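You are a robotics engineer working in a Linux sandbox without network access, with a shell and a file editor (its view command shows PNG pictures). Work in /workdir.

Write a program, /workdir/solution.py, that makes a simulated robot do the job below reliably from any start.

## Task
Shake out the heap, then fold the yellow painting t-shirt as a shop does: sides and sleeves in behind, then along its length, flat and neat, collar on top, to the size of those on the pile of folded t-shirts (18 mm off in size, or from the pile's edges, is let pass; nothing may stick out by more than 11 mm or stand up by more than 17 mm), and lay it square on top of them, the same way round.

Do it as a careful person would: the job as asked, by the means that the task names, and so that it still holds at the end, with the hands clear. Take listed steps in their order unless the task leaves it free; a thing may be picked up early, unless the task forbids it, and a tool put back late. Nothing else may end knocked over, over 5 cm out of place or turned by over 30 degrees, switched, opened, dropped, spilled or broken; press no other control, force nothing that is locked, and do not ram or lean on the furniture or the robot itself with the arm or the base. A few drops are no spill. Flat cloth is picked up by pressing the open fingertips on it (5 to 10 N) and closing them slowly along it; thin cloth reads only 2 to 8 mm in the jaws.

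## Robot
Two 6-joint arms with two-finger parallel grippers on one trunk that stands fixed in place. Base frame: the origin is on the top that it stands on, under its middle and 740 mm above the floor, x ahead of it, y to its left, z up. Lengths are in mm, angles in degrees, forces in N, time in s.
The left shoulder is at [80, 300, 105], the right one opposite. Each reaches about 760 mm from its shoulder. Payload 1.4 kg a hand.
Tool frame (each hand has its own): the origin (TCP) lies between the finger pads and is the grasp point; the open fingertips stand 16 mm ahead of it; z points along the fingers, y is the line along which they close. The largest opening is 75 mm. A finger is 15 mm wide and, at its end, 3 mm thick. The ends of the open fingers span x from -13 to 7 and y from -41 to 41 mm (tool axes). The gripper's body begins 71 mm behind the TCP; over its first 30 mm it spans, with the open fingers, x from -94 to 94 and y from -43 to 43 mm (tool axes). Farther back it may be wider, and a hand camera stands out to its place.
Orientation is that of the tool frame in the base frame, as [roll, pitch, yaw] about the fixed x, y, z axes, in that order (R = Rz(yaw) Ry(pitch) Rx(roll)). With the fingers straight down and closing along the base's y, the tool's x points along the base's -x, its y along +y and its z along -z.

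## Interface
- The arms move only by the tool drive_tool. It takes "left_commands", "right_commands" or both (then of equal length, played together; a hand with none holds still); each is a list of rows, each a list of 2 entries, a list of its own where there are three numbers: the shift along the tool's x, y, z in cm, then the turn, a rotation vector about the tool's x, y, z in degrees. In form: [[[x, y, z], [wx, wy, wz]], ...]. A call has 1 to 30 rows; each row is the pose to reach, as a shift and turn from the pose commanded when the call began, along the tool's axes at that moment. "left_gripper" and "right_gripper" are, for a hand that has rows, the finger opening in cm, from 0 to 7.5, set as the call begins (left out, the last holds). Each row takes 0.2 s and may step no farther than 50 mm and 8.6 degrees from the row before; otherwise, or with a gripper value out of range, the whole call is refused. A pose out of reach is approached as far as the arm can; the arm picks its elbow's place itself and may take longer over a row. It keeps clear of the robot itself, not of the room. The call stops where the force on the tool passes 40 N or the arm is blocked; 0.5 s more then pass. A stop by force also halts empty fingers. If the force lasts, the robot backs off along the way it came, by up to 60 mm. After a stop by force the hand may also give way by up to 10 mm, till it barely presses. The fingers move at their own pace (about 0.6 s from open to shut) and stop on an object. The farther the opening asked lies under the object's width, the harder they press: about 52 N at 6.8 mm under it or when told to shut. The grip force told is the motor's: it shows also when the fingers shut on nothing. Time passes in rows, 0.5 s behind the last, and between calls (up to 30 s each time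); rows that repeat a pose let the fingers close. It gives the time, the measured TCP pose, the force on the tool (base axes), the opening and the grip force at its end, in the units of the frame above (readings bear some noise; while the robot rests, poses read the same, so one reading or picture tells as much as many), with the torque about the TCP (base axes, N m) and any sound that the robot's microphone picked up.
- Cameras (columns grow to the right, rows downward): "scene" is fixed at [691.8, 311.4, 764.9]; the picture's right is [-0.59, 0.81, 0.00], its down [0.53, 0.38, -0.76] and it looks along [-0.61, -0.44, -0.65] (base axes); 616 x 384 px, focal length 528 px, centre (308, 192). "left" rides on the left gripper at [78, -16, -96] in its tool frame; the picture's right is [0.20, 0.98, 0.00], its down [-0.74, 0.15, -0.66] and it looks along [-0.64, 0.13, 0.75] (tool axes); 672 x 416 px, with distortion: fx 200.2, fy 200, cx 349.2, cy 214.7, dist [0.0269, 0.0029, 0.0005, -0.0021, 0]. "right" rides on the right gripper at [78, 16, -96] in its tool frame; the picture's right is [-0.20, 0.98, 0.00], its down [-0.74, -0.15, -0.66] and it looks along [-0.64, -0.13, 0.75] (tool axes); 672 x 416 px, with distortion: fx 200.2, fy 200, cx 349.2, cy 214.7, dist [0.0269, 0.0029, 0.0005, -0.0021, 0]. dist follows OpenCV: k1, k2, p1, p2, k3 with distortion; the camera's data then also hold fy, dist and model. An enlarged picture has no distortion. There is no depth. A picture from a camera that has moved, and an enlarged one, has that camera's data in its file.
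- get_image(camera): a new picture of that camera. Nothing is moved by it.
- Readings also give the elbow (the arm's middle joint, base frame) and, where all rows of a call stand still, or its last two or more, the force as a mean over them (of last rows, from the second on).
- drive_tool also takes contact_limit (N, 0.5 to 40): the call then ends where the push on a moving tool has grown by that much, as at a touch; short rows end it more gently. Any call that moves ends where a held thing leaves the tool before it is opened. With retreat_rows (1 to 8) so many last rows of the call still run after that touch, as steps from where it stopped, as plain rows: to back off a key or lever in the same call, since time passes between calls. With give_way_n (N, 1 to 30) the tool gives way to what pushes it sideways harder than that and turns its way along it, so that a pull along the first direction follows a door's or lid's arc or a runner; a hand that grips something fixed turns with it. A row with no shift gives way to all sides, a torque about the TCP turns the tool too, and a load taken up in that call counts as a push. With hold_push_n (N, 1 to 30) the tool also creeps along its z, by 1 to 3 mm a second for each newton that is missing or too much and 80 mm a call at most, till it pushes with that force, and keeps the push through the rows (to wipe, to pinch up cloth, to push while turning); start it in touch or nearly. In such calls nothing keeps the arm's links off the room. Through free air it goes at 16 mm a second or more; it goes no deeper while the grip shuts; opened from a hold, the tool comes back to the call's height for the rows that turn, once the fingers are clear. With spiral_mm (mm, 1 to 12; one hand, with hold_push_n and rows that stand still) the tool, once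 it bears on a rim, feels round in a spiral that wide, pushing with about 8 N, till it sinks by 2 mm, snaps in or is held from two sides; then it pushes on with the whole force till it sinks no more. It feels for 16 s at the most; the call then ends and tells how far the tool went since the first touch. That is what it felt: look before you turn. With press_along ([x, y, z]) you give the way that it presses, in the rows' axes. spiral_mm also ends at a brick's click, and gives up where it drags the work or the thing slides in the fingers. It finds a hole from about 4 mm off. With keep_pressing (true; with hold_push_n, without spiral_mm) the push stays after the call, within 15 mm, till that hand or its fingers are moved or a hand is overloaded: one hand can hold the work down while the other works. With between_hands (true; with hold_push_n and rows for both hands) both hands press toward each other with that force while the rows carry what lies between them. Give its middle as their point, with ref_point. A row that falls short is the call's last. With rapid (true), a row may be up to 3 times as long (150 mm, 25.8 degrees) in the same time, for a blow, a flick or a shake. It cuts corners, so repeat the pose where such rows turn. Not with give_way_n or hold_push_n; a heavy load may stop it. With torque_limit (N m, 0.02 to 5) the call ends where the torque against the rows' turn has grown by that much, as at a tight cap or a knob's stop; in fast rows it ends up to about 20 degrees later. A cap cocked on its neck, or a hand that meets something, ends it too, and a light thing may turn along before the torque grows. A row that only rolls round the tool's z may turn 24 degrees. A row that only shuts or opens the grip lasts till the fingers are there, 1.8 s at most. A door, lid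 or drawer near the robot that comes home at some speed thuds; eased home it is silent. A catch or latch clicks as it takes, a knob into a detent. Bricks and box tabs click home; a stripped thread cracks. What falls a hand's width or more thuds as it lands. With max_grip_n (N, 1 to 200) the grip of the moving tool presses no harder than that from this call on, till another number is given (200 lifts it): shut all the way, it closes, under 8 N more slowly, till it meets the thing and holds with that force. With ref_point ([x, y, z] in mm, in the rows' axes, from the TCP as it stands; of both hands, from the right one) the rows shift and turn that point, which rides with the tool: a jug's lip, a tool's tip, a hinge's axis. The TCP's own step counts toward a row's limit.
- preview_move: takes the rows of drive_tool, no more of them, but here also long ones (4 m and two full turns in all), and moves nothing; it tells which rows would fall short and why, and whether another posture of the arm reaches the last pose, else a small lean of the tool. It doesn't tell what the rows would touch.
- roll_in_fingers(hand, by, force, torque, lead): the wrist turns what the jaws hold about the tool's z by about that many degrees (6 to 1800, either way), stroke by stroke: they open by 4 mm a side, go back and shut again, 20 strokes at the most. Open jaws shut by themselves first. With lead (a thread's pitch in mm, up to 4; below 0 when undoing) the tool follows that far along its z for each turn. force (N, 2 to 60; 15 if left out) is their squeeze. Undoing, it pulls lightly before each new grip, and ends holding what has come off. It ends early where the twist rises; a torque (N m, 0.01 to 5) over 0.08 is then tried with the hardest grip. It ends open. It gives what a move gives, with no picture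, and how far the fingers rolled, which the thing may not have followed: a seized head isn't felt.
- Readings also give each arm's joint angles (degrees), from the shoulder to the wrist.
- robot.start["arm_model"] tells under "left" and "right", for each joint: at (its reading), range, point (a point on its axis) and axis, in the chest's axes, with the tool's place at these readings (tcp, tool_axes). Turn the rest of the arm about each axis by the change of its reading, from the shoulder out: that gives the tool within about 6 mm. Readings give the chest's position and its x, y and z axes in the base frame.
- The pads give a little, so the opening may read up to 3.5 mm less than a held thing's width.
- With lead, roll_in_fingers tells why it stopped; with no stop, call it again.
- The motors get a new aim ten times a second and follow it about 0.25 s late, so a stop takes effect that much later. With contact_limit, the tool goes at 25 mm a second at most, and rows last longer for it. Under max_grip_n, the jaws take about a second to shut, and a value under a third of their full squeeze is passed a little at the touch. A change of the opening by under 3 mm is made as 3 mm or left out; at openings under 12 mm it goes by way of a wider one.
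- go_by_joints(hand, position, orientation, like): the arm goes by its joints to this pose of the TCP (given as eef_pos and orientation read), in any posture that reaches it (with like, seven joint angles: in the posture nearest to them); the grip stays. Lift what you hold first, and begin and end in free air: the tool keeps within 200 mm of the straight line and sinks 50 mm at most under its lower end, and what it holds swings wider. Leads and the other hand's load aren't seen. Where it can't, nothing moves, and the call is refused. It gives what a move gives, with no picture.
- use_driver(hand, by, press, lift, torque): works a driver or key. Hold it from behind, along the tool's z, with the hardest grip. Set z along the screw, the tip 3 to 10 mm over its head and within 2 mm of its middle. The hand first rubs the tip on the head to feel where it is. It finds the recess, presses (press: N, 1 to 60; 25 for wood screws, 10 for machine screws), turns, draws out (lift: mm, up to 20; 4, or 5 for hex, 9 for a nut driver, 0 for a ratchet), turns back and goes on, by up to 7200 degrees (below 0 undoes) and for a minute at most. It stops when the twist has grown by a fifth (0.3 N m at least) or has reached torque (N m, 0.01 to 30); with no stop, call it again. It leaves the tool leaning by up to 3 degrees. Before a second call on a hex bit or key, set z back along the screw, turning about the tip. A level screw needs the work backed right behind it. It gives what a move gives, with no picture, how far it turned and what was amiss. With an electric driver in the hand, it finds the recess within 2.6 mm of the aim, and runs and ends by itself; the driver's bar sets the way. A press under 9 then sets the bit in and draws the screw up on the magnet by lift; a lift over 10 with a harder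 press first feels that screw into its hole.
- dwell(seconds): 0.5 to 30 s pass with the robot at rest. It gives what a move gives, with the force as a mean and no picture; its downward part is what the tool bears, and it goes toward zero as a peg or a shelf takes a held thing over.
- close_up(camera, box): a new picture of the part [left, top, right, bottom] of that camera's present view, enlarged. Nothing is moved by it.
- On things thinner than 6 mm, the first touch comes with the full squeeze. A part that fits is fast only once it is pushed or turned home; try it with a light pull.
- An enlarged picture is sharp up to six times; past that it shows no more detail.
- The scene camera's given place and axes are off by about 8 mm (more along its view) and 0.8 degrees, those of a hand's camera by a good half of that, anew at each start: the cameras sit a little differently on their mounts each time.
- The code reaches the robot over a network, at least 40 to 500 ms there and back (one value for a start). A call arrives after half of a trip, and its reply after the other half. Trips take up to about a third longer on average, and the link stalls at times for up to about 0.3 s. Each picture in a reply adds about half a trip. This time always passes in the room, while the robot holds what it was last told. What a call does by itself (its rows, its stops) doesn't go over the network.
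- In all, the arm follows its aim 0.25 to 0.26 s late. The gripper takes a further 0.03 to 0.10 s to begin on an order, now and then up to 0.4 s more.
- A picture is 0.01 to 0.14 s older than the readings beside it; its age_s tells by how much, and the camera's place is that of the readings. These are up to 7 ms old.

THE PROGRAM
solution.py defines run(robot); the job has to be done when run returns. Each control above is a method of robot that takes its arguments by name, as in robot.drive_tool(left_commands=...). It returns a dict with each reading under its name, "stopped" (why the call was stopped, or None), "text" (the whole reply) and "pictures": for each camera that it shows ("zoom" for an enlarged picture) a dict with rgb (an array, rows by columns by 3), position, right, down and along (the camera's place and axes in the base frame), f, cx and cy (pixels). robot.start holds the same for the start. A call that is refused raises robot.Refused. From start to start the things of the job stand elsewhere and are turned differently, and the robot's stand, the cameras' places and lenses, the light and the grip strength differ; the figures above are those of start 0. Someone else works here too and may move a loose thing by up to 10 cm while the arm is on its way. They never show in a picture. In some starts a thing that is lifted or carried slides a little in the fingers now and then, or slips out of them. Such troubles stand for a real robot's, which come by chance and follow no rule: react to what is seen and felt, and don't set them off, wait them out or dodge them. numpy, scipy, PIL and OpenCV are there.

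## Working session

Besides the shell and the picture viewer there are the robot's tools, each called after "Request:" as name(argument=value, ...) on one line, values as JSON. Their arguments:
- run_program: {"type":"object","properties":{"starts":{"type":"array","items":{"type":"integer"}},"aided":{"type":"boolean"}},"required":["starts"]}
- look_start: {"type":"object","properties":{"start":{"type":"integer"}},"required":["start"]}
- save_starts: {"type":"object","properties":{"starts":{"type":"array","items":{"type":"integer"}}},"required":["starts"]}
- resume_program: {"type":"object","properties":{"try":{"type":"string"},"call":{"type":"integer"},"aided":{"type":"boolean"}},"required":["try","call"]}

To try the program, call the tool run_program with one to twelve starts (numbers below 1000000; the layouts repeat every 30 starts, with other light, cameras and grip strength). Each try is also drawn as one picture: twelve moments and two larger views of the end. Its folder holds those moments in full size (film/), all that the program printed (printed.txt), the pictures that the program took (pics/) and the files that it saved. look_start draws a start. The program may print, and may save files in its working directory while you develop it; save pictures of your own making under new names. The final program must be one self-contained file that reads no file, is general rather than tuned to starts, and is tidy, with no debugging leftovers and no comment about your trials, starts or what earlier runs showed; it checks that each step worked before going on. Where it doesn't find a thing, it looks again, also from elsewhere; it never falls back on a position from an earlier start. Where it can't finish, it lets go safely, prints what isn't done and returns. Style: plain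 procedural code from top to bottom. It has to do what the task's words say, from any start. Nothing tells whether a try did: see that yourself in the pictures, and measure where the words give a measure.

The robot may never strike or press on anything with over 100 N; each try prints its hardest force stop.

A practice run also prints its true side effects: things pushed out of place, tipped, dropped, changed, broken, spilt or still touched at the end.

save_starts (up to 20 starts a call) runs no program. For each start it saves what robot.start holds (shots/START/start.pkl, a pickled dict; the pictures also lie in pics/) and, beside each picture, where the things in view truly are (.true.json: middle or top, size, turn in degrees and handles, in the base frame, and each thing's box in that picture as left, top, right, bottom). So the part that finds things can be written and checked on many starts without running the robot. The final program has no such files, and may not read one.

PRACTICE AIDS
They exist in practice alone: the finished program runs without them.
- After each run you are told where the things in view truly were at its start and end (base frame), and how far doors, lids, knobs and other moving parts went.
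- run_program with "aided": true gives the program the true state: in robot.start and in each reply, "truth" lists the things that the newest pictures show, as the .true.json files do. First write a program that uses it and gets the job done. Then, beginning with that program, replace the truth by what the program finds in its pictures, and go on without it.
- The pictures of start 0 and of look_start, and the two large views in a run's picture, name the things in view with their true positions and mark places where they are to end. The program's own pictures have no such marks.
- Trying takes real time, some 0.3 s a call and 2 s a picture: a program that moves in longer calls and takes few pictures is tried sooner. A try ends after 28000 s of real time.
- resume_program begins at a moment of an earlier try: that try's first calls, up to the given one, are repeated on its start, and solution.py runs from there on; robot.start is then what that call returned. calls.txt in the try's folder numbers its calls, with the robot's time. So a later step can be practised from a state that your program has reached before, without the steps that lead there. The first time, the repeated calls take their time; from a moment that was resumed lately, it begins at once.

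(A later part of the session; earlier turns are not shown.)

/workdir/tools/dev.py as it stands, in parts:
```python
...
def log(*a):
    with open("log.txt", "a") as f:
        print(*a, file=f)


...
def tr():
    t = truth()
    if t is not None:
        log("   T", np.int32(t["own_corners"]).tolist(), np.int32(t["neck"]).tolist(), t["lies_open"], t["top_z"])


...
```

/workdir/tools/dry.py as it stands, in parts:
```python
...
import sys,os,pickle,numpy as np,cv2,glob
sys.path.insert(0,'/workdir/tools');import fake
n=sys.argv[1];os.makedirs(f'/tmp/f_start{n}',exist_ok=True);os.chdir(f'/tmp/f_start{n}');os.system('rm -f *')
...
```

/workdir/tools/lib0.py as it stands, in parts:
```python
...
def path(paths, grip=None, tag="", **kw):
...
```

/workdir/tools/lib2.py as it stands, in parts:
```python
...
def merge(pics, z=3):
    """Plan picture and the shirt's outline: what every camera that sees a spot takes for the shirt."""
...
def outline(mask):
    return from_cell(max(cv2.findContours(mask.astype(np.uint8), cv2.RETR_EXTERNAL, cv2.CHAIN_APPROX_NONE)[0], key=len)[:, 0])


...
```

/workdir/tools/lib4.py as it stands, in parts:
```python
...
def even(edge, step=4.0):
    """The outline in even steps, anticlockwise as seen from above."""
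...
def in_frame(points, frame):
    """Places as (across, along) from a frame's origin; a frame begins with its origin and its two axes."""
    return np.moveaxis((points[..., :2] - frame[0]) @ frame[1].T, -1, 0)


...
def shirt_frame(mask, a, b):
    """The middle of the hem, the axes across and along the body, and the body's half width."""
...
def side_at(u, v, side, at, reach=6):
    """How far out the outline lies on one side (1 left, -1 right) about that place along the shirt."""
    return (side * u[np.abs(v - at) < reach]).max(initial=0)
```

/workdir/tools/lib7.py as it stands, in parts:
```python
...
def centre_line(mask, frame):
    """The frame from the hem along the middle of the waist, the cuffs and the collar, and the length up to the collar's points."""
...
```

View /workdir/view/a.png

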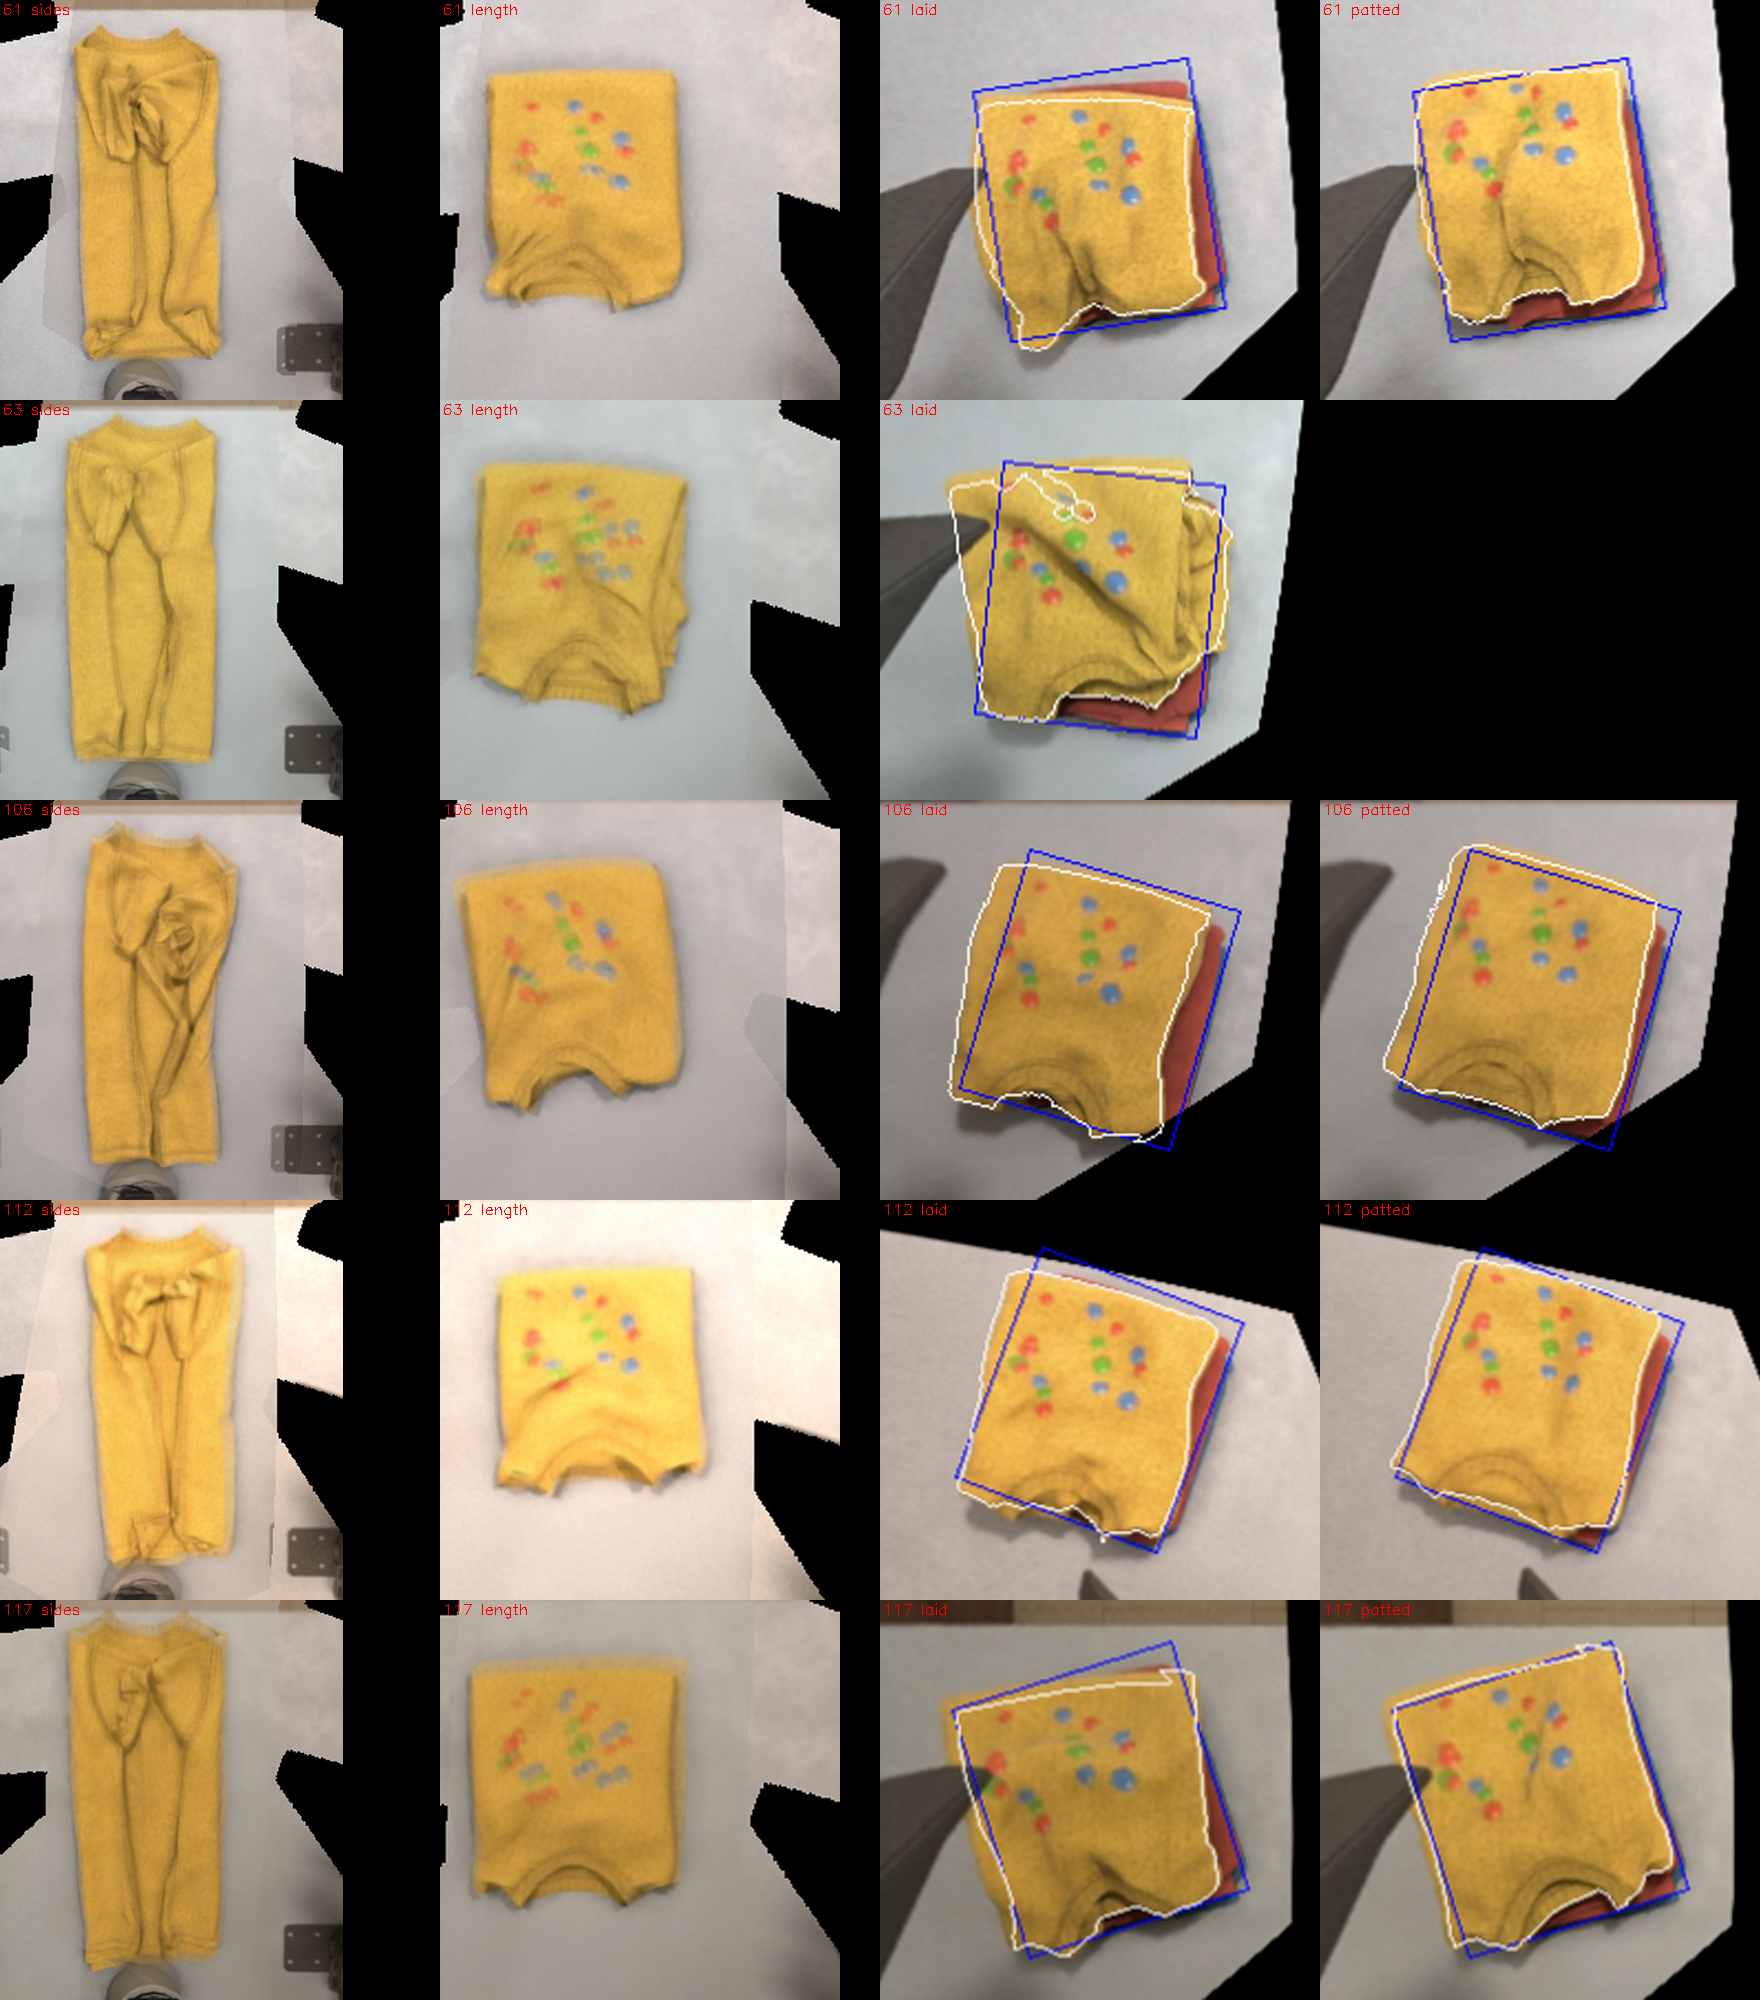

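```bash
cd /workdir; cat tools/snaps.py; python tools/snaps.py 032 117 106 61; grep -A22 "^PACKET" runs/032_start106/log.txt | cut -c1-200;  grep -A25 "^PACKET" runs/032_start63/log.txt | cut -c1-250; grep -A8 "^PACKET" runs/032_start112/log.txt | cut -c1-300 | head -14
```

```text
import sys,glob,cv2,numpy as np
rows=[]
for s in sys.argv[2:]:
    d=glob.glob('/workdir/runs/%s_start%s*'%(sys.argv[1],s))[0];r=[]
    for f in sorted(glob.glob(d+'/snap*.jpg'))[2:6]:
        im=cv2.imread(f);im=np.vstack([im[20:360,90:610],im[20:360,742:1262]]);im=cv2.resize(im,None,fx=.72,fy=.72,interpolation=cv2.INTER_AREA)
        cv2.putText(im,s+' '+f.split('/')[-1],(2,14),0,.5,(0,0,255),1);r.append(im)
    rows.append(np.hstack(r))
cv2.imwrite('/workdir/view/a.png',np.vstack(rows))
PACKET [349   0] 5 [197 229] [ 2. 10.] 688.0
   ends [201. 191.]
over t=413.2/2258 | l [298 104  97] e[-1  0  1]/1 tilt53 F[3 1 0] o41.7 g0 | r [ 319 -124   95] e[2 2 2]/1 tilt70 F[0 0 1] o42.9 g0 c185 
feel t=415.6/2270 | l [298 104  23] e[0 0 0]/1 tilt50 F[0 0 2] o41.7 g0 | r [ 315 -111   32] e[ 3 -4 -9]/4 tilt59 F[ 2 -1  5] o42.5 g0 c172 
floor {'left': np.float64(-6.091543674269985), 'right': np.float64(5.0638060201297925)}
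scoop t=417.7/2289 | l [302  57  24] e[ 0 -1  1]/1 tilt53 F[-2  1  0] o41.7 g0 | r [312 -68  35] e[2 1 1]/2 tilt56 F[ 2 -2  0] o42.9 g0 c81 
shut t=420.1/2330 | l [300  59  17] e[-4  3 -7]/2 tilt55 F[-1  0  4] o8.6 g40 | r [316 -73  23] e[ 1 -2 -2]/2 tilt57 F[-1  1  3] o6.6 g45 c89 
carry {'left': [53.0, -35.0], 'right': [-57.0, -45.0]} size [198. 230.]
carry t=422.7/2377 | l [332 156 206] e[-1  0  1]/1 tilt52 F[-1  0 -3] o8.6 g41 | r [339  16 203] e[-2  1  3]/1 tilt60 F[-6 -2 -3] o6.6 g44 c96 
carry t=427.4/2459 | l [403 473 211] e[5 8 2]/2 tilt17 F[-2 -3 -2] o7.8 g43 | r [364 359 195] e[3 0 5]/1 tilt83 F[-6 -8  0] o6.6 g44 c58 
carry t=430.1/2499 | l [345 500 141] e[1 2 0]/2 tilt2 F[4 2 1] o7.8 g43 | r [306 379 128] e[-2  0  1]/0 tilt77 F[1 3 0] o6.6 g43 c40 
carry t=432.3/2535 | l [310 521  74] e[ 0 -2 -4]/2 tilt24 F[-1 -2  4] o7.8 g43 | r [271 390  71] e[-1 -2 -3]/1 tilt74 F[1 1 2] o6.6 g44 c37 
placed {'left': [5.0, -1.0], 'right': [-1.0, 0.0]} far 105
open t=433.7/2559 | l [313 521  80] e[-2 -5  1]/0 tilt13 F[2 3 0] o25.7 g0 | r [270 388  74] e[1 1 2]/0 tilt74 F[ 1  2 -2] o26.5 g0 c34 
off t=435.2/2575 | l [296 568 150] e[-2 -5  1]/0 tilt5 F[-3 -3 -2] o25.7 g0 | r [280 336 137] e[1 0 4]/1 tilt68 F[-1 -1 -2] o26.5 g0 c74 
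aside t=438.8/2577 | r [ 387 -449  321] e[-5 -1  5]/1 tilt44 F[ 0  0 -3] o74.9 g0 c546 
pile t=441.1/2579 | l [319 448 325] e[-3 -5  1]/1 tilt50 F[-2 -3 -3] o74.5 g0 c520 
pile t=443.3/2582 | l [436 572 289] e[-2 -5  1]/0 tilt34 F[0 0 0] o74.5 g0 c540 
beside 0.0
ONPILE laid [[23, -15], [-34, -12], [9, 0], [-32, -4]] size [192 224] off [26 -6] 3.7 out [11.  5.]
   T [[256, 468, 52], [273, 490, 49], [293, 522, 51], [315, 446, 64]] [237, 497, 43] 0.25 87.0
   TC [[125, 101], [110, -122], [-83, -101], [-74, 105]] red [325.0, 445.0, 31.0] -16.0 top 87.0
draw 1 15.93519168495898
PACKET [345  -5] -1 [200 241] [9. 6.] 864.0
   ends [202. 197.]
over t=321.8/1577 | l [308 111 100] e[-1 -1 -2]/0 tilt57 F[0 0 1] o42.8 g0 | r [ 302 -126   97] e[-1  1  1]/0 tilt54 F[1 0 1] o41.8 g0 c194 
feel t=323.9/1582 | l [308 109  44] e[ -2   1 -21]/1 tilt58 F[ 2  1 -1] o42.8 g0 | r [ 302 -126   40] e[ -1   0 -16]/0 tilt54 F[ 0  0 -2] o41.8 g0 c190 STOP stopped in row 4 (left hand): the force on the tool passed its limit at 40 N (the readings ar
     NOTE stopped in row 4 (left hand): the force on the tool passed its limit at 40 N (the readings are from after the stop); the commanded pose is now the measured one
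floor {'left': np.float64(15.748726901952839), 'right': np.float64(11.404272352753228)}
scoop t=326.0/1596 | l [306  62  46] e[ 0 -1  1]/1 tilt58 F[-2  4  3] o42.8 g0 | r [302 -77  43] e[0 0 0]/0 tilt54 F[ 3  0 -1] o41.8 g0 c95 
shut t=328.6/1626 | l [303  66  38] e[-2  3 -6]/2 tilt60 F[0 0 4] o7.6 g44 | r [303 -85  30] e[ 0  0 -2]/0 tilt54 F[-1  0  0] o2.9 g55 c107 
carry {'left': [59.0, -37.0], 'right': [-68.0, -43.0]} size [200. 242.]
carry t=331.0/1653 | l [330 151 205] e[ 1 -2  2]/1 tilt56 F[-1 -1 -3] o7.6 g44 | r [328  -8 206] e[0 0 0]/0 tilt56 F[-5 -1 -3] o2.9 g55 c115 
carry t=335.8/1706 | l [394 447 215] e[ 2  4 -2]/1 tilt18 F[ 1  0 -1] o7.2 g42 | r [375 304 199] e[2 2 3]/0 tilt76 F[-5 -8 -1] o2.9 g55 c79 
carry t=338.7/1755 | l [333 460 142] e[-2  1 -1]/1 tilt4 F[3 1 2] o7.2 g42 | r [314 316 131] e[-2 -1  0]/0 tilt68 F[6 7 0] o2.9 g55 c86 
carry t=341.3/1797 | l [290 476  71] e[ 2 -3 -2]/1 tilt33 F[-1  0  3] o7.2 g42 | r [276 320  67] e[-1 -2 -4]/1 tilt68 F[2 1 2] o2.9 g55 c96 
placed {'left': [6.0, -2.0], 'right': [-1.0, 1.0]} far 105
open t=343.0/1828 | l [291 474  77] e[0 0 0]/1 tilt38 F[ 1  1 -1] o26.3 g0 | r [276 318  73] e[-1  0 -1]/1 tilt68 F[-3 -5  0] o25.9 g0 c95 
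off t=344.9/1843 | l [273 514 152] e[-1  0  0]/1 tilt4 F[3 2 2] o25.9 g0 | r [282 265 140] e[ 1 -1  1]/0 tilt68 F[ 1  3 -2] o25.9 g0 c121 
aside t=348.3/1845 | r [ 383 -454  327] e[-1  4 -1]/0 tilt45 F[ 2 -1  3] o74.5 g0 c536 
pile t=350.4/1847 | l [321 381 318] e[ 0  0 -1]/0 tilt42 F[1 1 2] o74.9 g0 c495 
pile t=352.7/1851 | l [472 544 295] e[-4  2 -2]/1 tilt42 F[-2 -3 -3] o74.9 g0 c548 
beside 0.0
ONPILE laid [[40, -8], [5, 3], [-5, -6], [-25, -33]] size [226 216] off [8 8] 14.1 out [19.  5.]
   T [[282, 277, 23], [260, 413, 69], [296, 463, 55], [374, 277, 45]] [236, 395, 43] 0.27 95.0
   TC [[-58, 127], [146, 87], [95, -108], [-116, -31]] red [324.0, 383.0, 31.0] -7.0 top 95.0
RESULT inf 352.7
pile t=355.1/1853 | l [322 379 320] e[ 0  2 -3]/0 tilt42 F[-1 -2 -4] o74.9 g0 c494 
pile t=357.3/1856 | l [473 547 298] e[-4 -1 -6]/1 tilt43 F[1 1 1] o74.9 g0 c549 
PACKET [354 -25] 4 [197 216] [11.  4.] 364.0
   ends [197. 197.]
over t=352.9/1941 | l [304  81  98] e[-1  1  0]/0 tilt56 F[ 2 -1  1] o42.7 g0 | r [ 320 -156   93] e[0 0 1]/0 tilt88 F[-2  0  0] o43.0 g0 c194 
feel t=354.4/1944 | l [303  81  92] e[  0   1 -69]/0 tilt56 F[0 1 1] o42.7 g0 | r [ 320 -156   93] e[  1  13 -70]/49 tilt87 F[-2  0  0] o43.0 g0 c193 
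     NOTE right hand out of reach, approached as far as the arm can: row 1 (row 1: joint 5 at its end (1 is at the shoulder); short by 6.0 mm and 8.0 degrees)
floor {'left': np.float64(63.67293919743984), 'right': np.float64(72.86854964939417)}
scoop t=356.2/1945 | l [305  57  93] e[  3 -24   1]/1 tilt56 F[-3  3  0] o42.7 g0 | r [ 317 -133  100] e[ 0 39  4]/47 tilt87 F[-1  1 -2] o43.0 g0 c147 
     NOTE right hand out of reach, approached as far as the arm can: row 5 (row 5: the arm can't take that pose from this posture; short by 3.0 mm and 6.0 degrees)
shut t=358.2/1948 | l [306  54  94] e[ -4 -13 -13]/0 tilt56 F[-1  0  3] o0.0 g32 | r [ 318 -132  101] e[  4  31 -11]/45 tilt86 F[-1  0  1] o0.0 g23 c141 
--
PACKET [355 -24] 5 [192 216] [13.  3.] 532.0
   ends [192. 192.]
over t=367.0/1958 | l [303  81  99] e[ 1  0 -1]/0 tilt56 F[2 0 0] o41.3 g0 | r [ 322 -153   94] e[0 0 0]/0 tilt88 F[ 3 -1  0] o42.7 g0 c191 
feel t=370.4/1968 | l [305  79  32] e[-2  2 -9]/2 tilt57 F[1 0 0] o41.3 g0 | r [ 323 -138   27] e[ 1  0 -4]/0 tilt56 F[ 2 -1  0] o42.7 g0 c174 STOP stopped in row 10 (left hand): the force on the tool passed its limit at 40 N (the readings are from after the stop); the commanded pose is now the meas
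```

View /workdir/view/a.png

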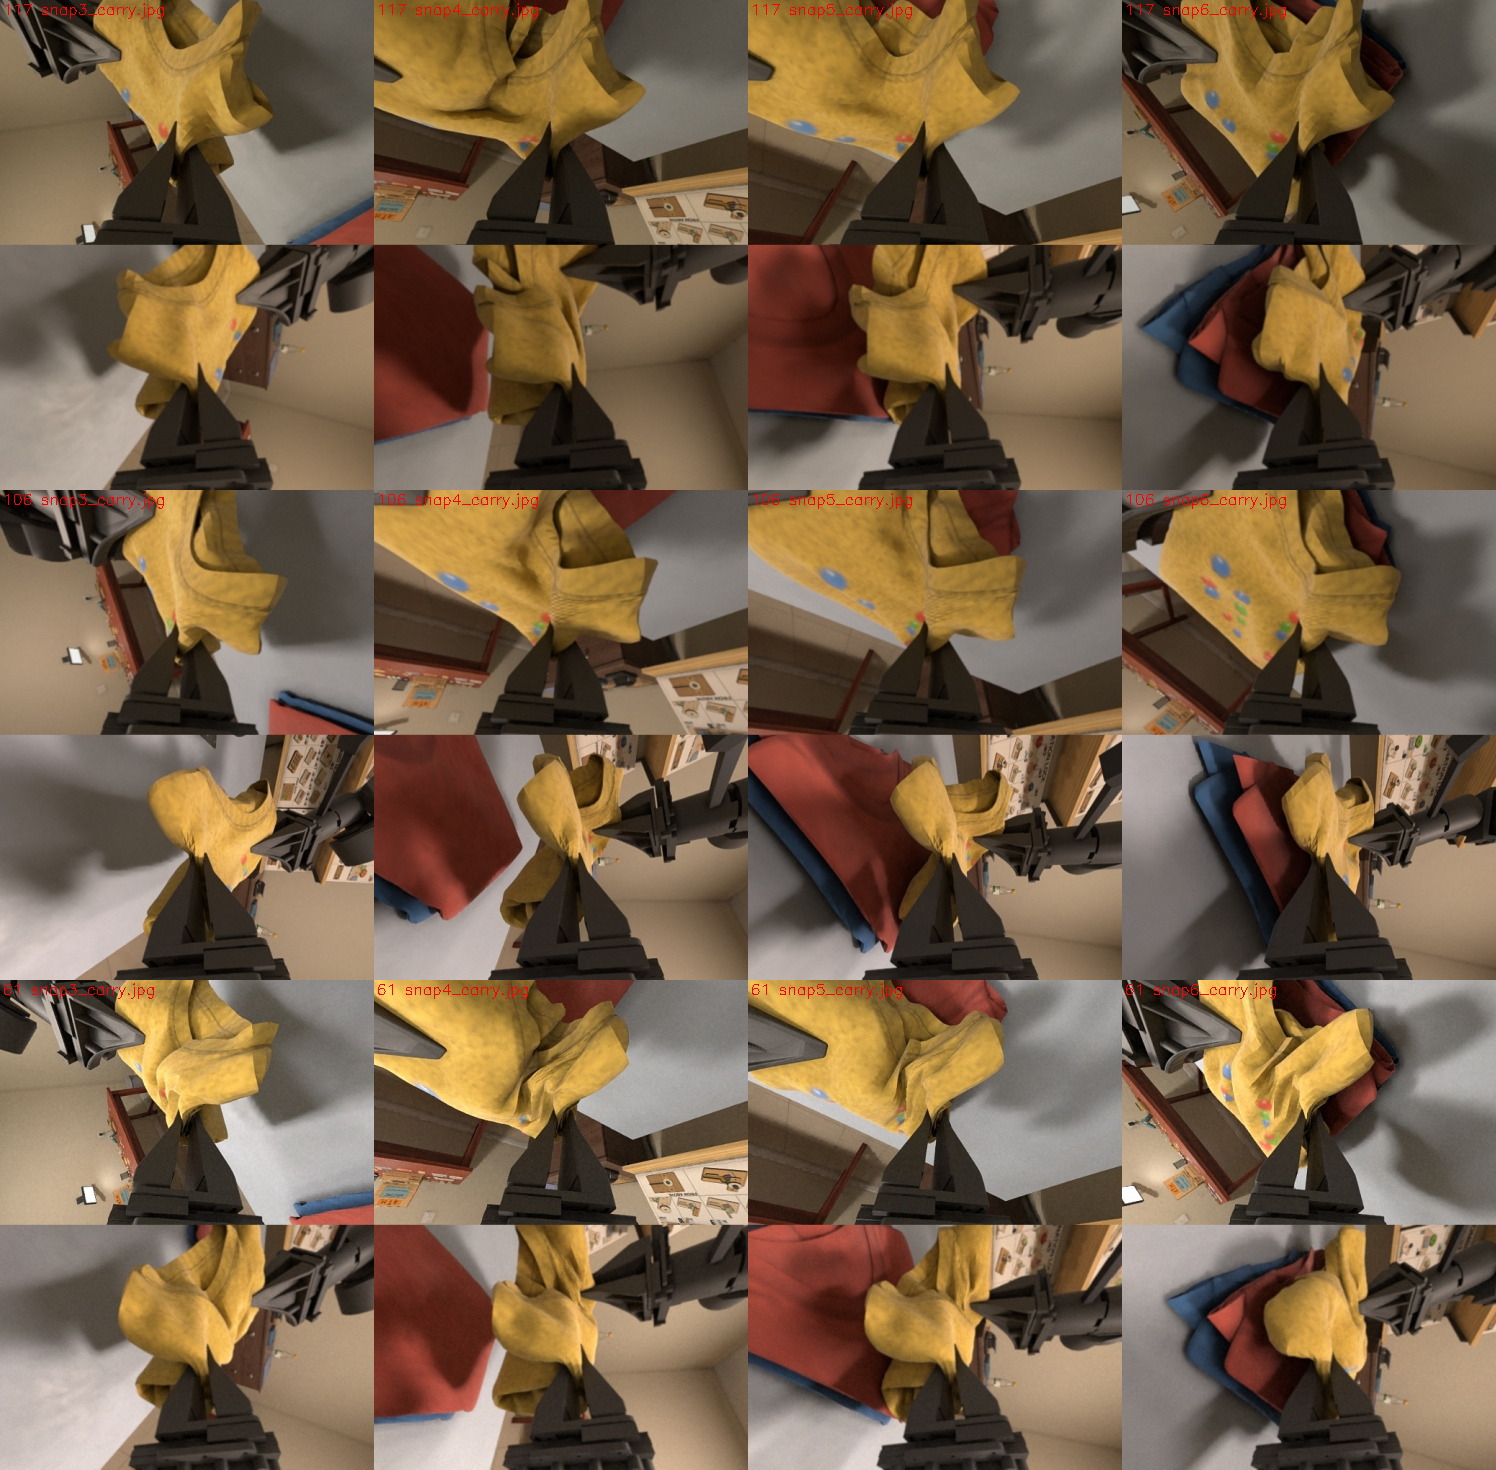

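```bash
cd /workdir; cat > tools/foldv.py <<'EOF'
import sys,glob,cv2,numpy as np,os
rows=[]
for a in sys.argv[2:]:
    s,_,k=a.partition(':');k=int(k or 0)
    d=glob.glob('/workdir/runs/%s_start%s'%(sys.argv[1],s))[0]
    fs=sorted(glob.glob(d+'/[0-9][0-9]_*.png'));names=[os.path.basename(f)[3:-4] for f in fs]
    i=[j for j,n in enumerate(names) if n=='sides'][k]
    j=max(j for j in range(i) if names[j]=='in')
    r=[]
    for f in [fs[j],fs[j+1],fs[i-1],fs[i],fs[min(i+1,len(fs)-1)]]:
        im=cv2.imread(f)[25:315,40:350] if len(r)<3 else cv2.imread(f)[25:315,90:300]
        im=cv2.resize(im,None,fx=1.25,fy=1.25,interpolation=cv2.INTER_CUBIC)
        cv2.putText(im,s+' '+os.path.basename(f),(2,14),0,.5,(0,0,255),1);r.append(im)
    rows.append(np.hstack(r))
cv2.imwrite('/workdir/view/a.png',np.vstack(rows))
EOF
python tools/foldv.py 032 62 66 67 98 64;  for s in 62 66 67 98 64; do echo "== $s"; grep -E "^(flaws|flip|body|sleeve|STRIP|PACKET|length|floor|   ends)" runs/032_start$s/log.txt | cut -c1-150 | grep -B1 -A11 -m1 "^flip"; done
```

```text
== 62
flaws [167 170 174 174] [51 25] x0 122 455 0.0 0 [ 0.6 -0.2  0.  -0.3  0.   0. ]
flip left out 165 at 55 fold 96 bite 6
flip right out 169 at 55 fold 96 bite 6
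body [ 63 -20] 2 len 449 [[97, 91, 89, 88, 86, 95, 127], [79, 80, 81, 81, 88, 104, 131]] []
flip left out 179 at 320 fold 103 bite 6
sleeve left 102 [ 85  84  81  90  99 106  99]
flip right out 187 at 346 fold 110 bite 6
sleeve right 109 [ 95  96  97 100 102 102  98]
STRIP [386 -13] 4 [189 238] [ 17. 210.]
length 445 held 422 skew 2 end 250 lower -3 -4.6
PACKET [354  -4] -4 [207 234] [32.  6.] 464.0
   ends [192. 200.]
flaws [165 164 163 163] [70 49] x0 115 441 0.2 -1 [ 0.9 -1.1  0.   1.2  0.2  0.1]
== 66
flaws [173 179 180 178] [96 71] x0 144 427 0.0 -2 [0.1 0.4 0.  0.1 0.  0.2]
flip left out 174 at 55 fold 96 bite 6
flip right out 173 at 55 fold 96 bite 6
body [74 -4] 0 len 459 [[94, 92, 92, 89, 96, 106, 186], [106, 104, 104, 103, 109, 122, 196]] []
flip left out 224 at 297 fold 103 bite 6
sleeve left 102 [ 86  82  86  91  96 103 106]
flip right out 237 at 306 fold 110 bite 6
sleeve right 109 [103 101 103 107 110 111 110]
STRIP [399 -10] 2 [198 243] [ 13. 210.]
length 445 held 423 skew 3 end 248 lower 4 -0.5
PACKET [338  10] 17 [227 249] [18.  8.] 496.0
   ends [257. 202.]
floor {'left': np.float64(64.50073764790115), 'right': np.float64(71.61898628746869)}
== 67
flaws [178 181 181 181] [69 96] x0 154 433 0.3 3 [-0.4  0.5  0.  -1.2  0.3  0.3]
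flip left out 178 at 55 fold 96 bite 6
flip left out 178 at 55 fold 96 bite 13
flip right out 180 at 55 fold 96 bite 6
body [ 52 -27] 4 len 451 [[110, 115, 106, 105, 105, 113, 196], [105, 113, 96, 94, 96, 167, 214]] []
flip left out 240 at 300 fold 103 bite 6
sleeve left 102 [112 112 108 105 113 113 110]
flip right out 228 at 273 fold 96 bite 6
sleeve right 95 [ 95  96  98  96  96 101  99]
STRIP [377   0] 3 [206 244] [ 28. 202.]
length 444 held 418 skew -1 end 258 lower 7 2.9
PACKET [360   9] -3 [253 228] [11. 10.] 624.0
   ends [240. 266.]
== 98
flaws [165 165 168 167] [49 30] x0 124 440 1.2 0 [ 0.7 -0.8  0.   0.6  1.1  0. ]
flip left out 165 at 55 fold 95 bite 6
flip right out 166 at 55 fold 95 bite 6
body [ 55 -26] 2 len 441 [[70, 76, 76, 80, 89, 102, 143], [76, 78, 80, 83, 84, 101, 123]] []
flip left out 199 at 314 fold 102 bite 6
sleeve left 101 [ 79  80  77  88  96 106  95]
flip right out 184 at 341 fold 109 bite 6
sleeve right 108 [88 88 91 93 95 98 99]
STRIP [373 -23] 7 [178 233] [ 16. 213.]
length 417 held 398 skew 1 end 251 lower -6 -7.6
PACKET [344 -15] 13 [213 243] [23.  9.] 936.0
   ends [245. 189.]
== 64
flaws [161 166 167 165] [64 40] x0 130 455 0.3 -5 [ 1.  -0.8  0.  -1.   0.2  0.5]
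flip left out 161 at 55 fold 95 bite 6
flip right out 160 at 55 fold 95 bite 6
body [ 64 -20] -5 len 445 [[89, 86, 87, 85, 88, 100, 142], [80, 80, 78, 77, 94, 119, 146]] []
flip left out 210 at 329 fold 102 bite 6
sleeve left 101 [88 86 83 86 91 94 94]
flip right out 194 at 335 fold 109 bite 6
sleeve right 108 [ 90  92  94  98 101 104 102]
STRIP [386 -56] -7 [184 237] [  8. 210.]
length 437 held 419 skew 1 end 244 lower 3 0.5
PACKET [336 -48] -5 [186 238] [3. 6.] 628.0
   ends [182. 187.]
```

View /workdir/view/a.png

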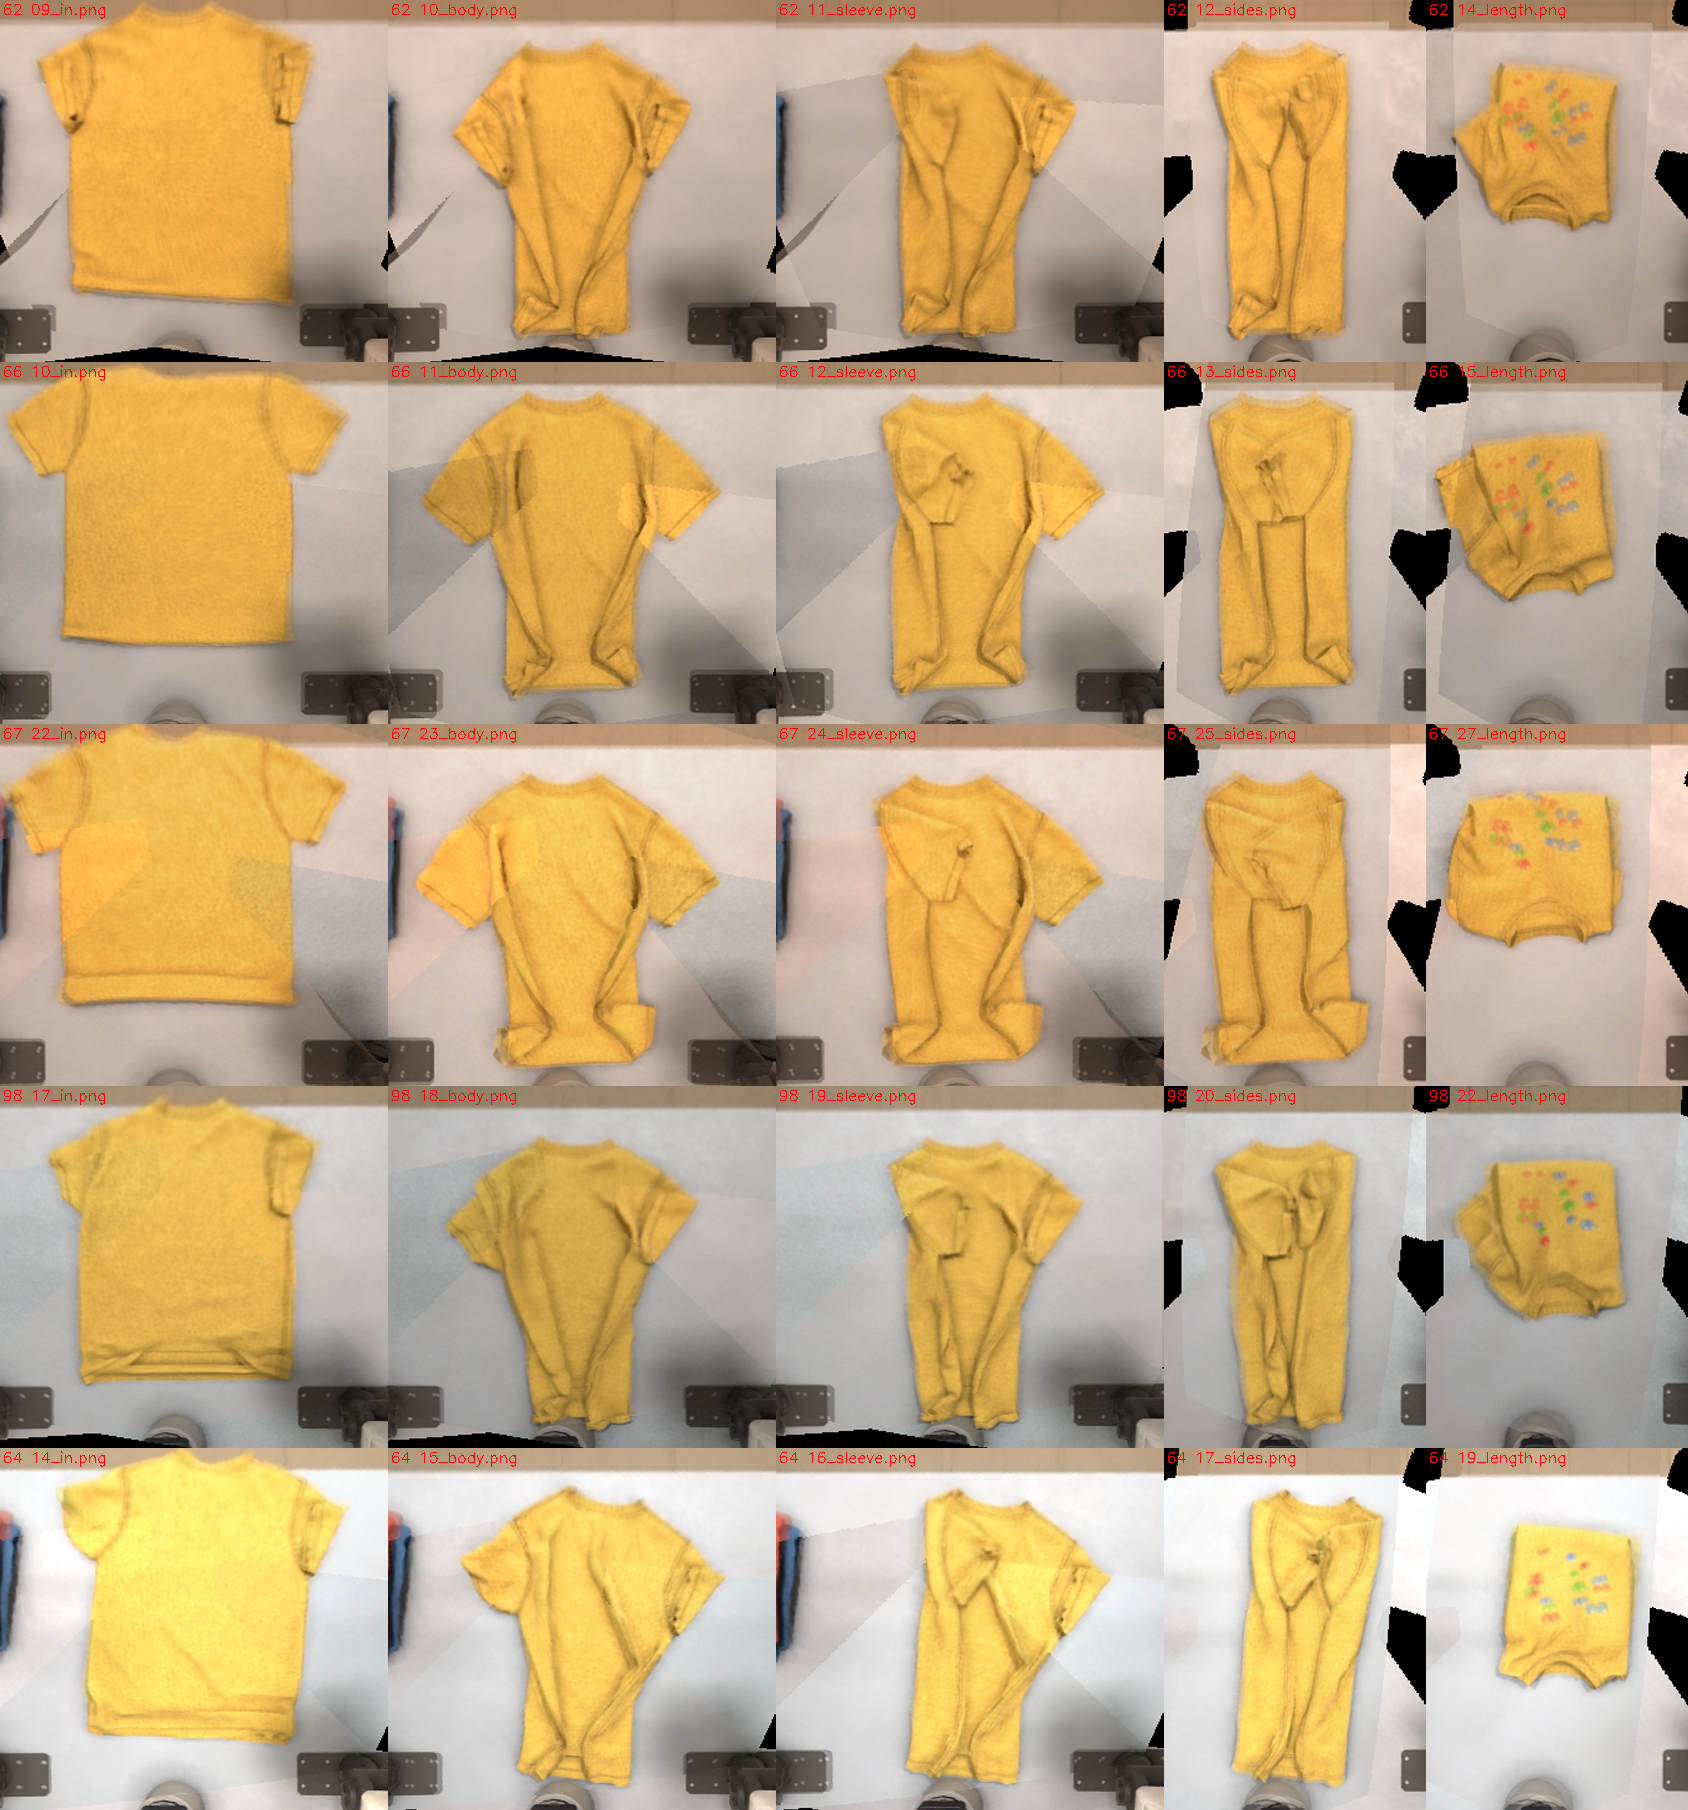

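```bash
cd /workdir; cat > /tmp/ft.py <<'EOF'
import sys,glob,pickle,numpy as np,os,re
sys.path.insert(0,'/workdir/tools');import fake
M=fake.load()
out=[]
for d in sorted(glob.glob('/workdir/runs/025*')+glob.glob('/workdir/runs/03[12]*')):
    L=open(d+'/log.txt').read().split('\n');cur=None
    def load(n):
        f=glob.glob(d+'/%02d_*.pkl'%n);f=[x for x in f if '_st_' not in x][0];return pickle.load(open(f,'rb'))
    for l in L:
        w=l.split()
        if not w: continue
        if w[0]=='VIEW':
            if w[2]=='in': cur=dict(run=d.split('/')[-1],flips=[],views={})
            if cur is not None and w[2] in('in','body','sleeve','sides','length') and not(w[2]=='length' and 'length' in cur['views']):
                D=load(int(w[1]));z={'in':3,'body':8,'sleeve':13,'sides':13,'length':15}[w[2]]
                rgb,mask=M.merge(D[0],z);t=[x for x in D[1] or [] if 'yellow' in x['name']]
                cur['views'][w[2]]=dict(n=int(w[1]),mask=mask,rgb=rgb,T=t[0] if t else None,held=D[2])
                if w[2]=='body' and cur not in out: out.append(cur)
        elif w[0]=='flip' and cur is not None and w[1] in M.HANDS: cur['flips'].append((w[1],)+tuple(int(x) for x in w[3::2]))
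        elif w[0]=='half' and cur is not None: lasthalf=int(w[1])
        elif w[0]=='length' and cur is not None and w[1].isdigit(): cur['length']=l
pickle.dump(out,open('/tmp/folds.pkl','wb'))
EOF
sed -i 's/ and cur not in out: out.append(cur)/ and not any(c is cur for c in out): out.append(cur)/' /tmp/ft.py; python /tmp/ft.py; cat > /tmp/ft2.py <<'EOF'
import sys,pickle,numpy as np
sys.path.insert(0,'/workdir/tools');import fake
M=fake.load()
for c in pickle.load(open('/tmp/folds.pkl','rb')):
    V=c['views'];T=np.array(V['in']['T']['own_corners'])[:,:2]
    f0=M.shirt_frame(V['in']['mask'],V['in']['held']['left'],V['in']['held']['right'])
    fr=M.centre_line(V['body']['mask'],f0)
    def W(k,ats):
        u,v=M.in_frame(M.even(M.outline(V[k]['mask']),2),fr)
        return [round(M.side_at(u,v,1,a)+M.side_at(u,v,-1,a)) for a in ats]
    s=c['run'][1:].replace('_start','/')+' hem %d out %d'%(np.linalg.norm(T[0]-T[1]),sum(f[1] for f in c['flips'][:2]))+' at %d fold %d'%c['flips'][0][2:4]+' body %s'%W('body',(20,55,130))
    if 'sides' in V:
        s+=' sl %s'%[f[1:4] for f in c['flips'] if f[2]>200]+' strip %s'%W('sides',(20,70,140,210,280,350,400))
        C=np.array(V['sides']['T']['corners'])[:,:2];C=C[np.argsort(C[:,0])];s+=' true %d %d'%(np.linalg.norm(C[0]-C[1]),np.linalg.norm(C[2]-C[3]))
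    print(s)
EOF
python /tmp/ft2.py
```

```text
25/48 hem 337 out 352 at 62 fold 96 body [175, 194, 180]
25/49 hem 323 out 334 at 62 fold 95 body [162, 163, 170]
25/50 hem 341 out 344 at 62 fold 97 body [160, 161, 164] sl [(200, 344, 105), (182, 334, 112)] strip [159, 165, 169, 172, 183, 193, 192] true 166 205
25/51 hem 298 out 340 at 62 fold 98 body [206, 211, 226] sl [(222, 351, 106), (203, 383, 100)] strip [202, 208, 211, 215, 215, 211, 208] true 202 211
25/53 hem 326 out 350 at 62 fold 99 body [188, 190, 180]
25/54 hem 331 out 342 at 62 fold 100 body [176, 185, 196]
25/57 hem 330 out 340 at 62 fold 99 body [186, 190, 183] sl [(197, 348, 107), (214, 325, 109)] strip [185, 190, 183, 197, 203, 193, 186] true 185 188
25/58 hem 332 out 326 at 62 fold 96 body [165, 168, 181] sl [(191, 353, 104), (187, 358, 105)] strip [170, 176, 190, 199, 199, 198, 183] true 164 191
25/59 hem 329 out 343 at 62 fold 95 body [171, 177, 188] sl [(187, 351, 103), (180, 351, 100)] strip [172, 183, 187, 191, 194, 188, 182] true 171 191
31/69 hem 300 out 342 at 36 fold 96 body [184, 185, 198] sl [(222, 304, 102), (195, 348, 105)] strip [185, 184, 200, 206, 203, 203, 204] true 176 191
31/70 hem 313 out 325 at 36 fold 99 body [181, 199, 228] sl [(228, 376, 105), (238, 329, 108)] strip [177, 202, 214, 203, 201, 201, 201] true 173 193
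31/82 hem 323 out 349 at 36 fold 100 body [205, 210, 222] sl [(204, 368, 106), (191, 370, 101)] strip [202, 210, 220, 224, 226, 221, 220] true 202 206
31/83 hem 342 out 347 at 36 fold 100 body [185, 189, 199] sl [(217, 334, 106), (198, 348, 105)] strip [184, 185, 188, 196, 200, 197, 196] true 180 204
31/87 hem 343 out 342 at 36 fold 101 body [176, 182, 190] sl [(201, 345, 107), (232, 321, 108)] strip [176, 185, 196, 206, 206, 194, 190] true 173 193
32/106 hem 344 out 338 at 55 fold 94 body [169, 169, 164] sl [(206, 351, 101), (200, 283, 101)] strip [162, 166, 163, 168, 187, 197, 192] true 169 204
32/112 hem 304 out 331 at 55 fold 94 body [167, 168, 182] sl [(199, 332, 101), (185, 347, 102)] strip [151, 158, 162, 168, 176, 183, 188] true 153 207
32/117 hem 343 out 334 at 55 fold 96 body [176, 179, 184] sl [(207, 337, 103), (196, 350, 109)] strip [176, 180, 187, 192, 195, 199, 202] true 166 211
32/61 hem 322 out 329 at 55 fold 95 body [168, 165, 165]
32/61 hem 325 out 339 at 55 fold 95 body [182, 178, 182] sl [(192, 346, 102), (217, 322, 109)] strip [177, 173, 176, 173, 177, 183, 189] true 183 187
32/62 hem 331 out 334 at 55 fold 96 body [176, 171, 169] sl [(179, 320, 103), (187, 346, 110)] strip [174, 171, 177, 181, 178, 195, 204] true 164 198
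32/62 hem 339 out 334 at 55 fold 96 body [166, 166, 166] sl [(179, 338, 103), (196, 341, 110)] strip [164, 166, 168, 178, 179, 178, 184] true 160 191
32/63 hem 337 out 338 at 55 fold 96 body [188, 193, 197] sl [(208, 349, 103), (192, 359, 96)] strip [185, 188, 196, 195, 199, 196, 196] true 188 204
32/64 hem 304 out 321 at 55 fold 95 body [169, 165, 162] sl [(210, 329, 102), (194, 335, 109)] strip [160, 162, 164, 170, 175, 190, 196] true 176 206
32/66 hem 336 out 347 at 55 fold 96 body [203, 194, 192] sl [(224, 297, 103), (237, 306, 110)] strip [202, 192, 192, 193, 184, 204, 216] true 185 222
32/67 hem 338 out 356 at 55 fold 96 body [221, 231, 199] sl [(240, 300, 103), (228, 273, 96)] strip [223, 230, 202, 206, 204, 198, 212] true 215 200
32/98 hem 308 out 331 at 55 fold 95 body [145, 156, 163] sl [(199, 314, 102), (184, 341, 109)] strip [143, 148, 162, 145, 165, 190, 206] true 152 219
```

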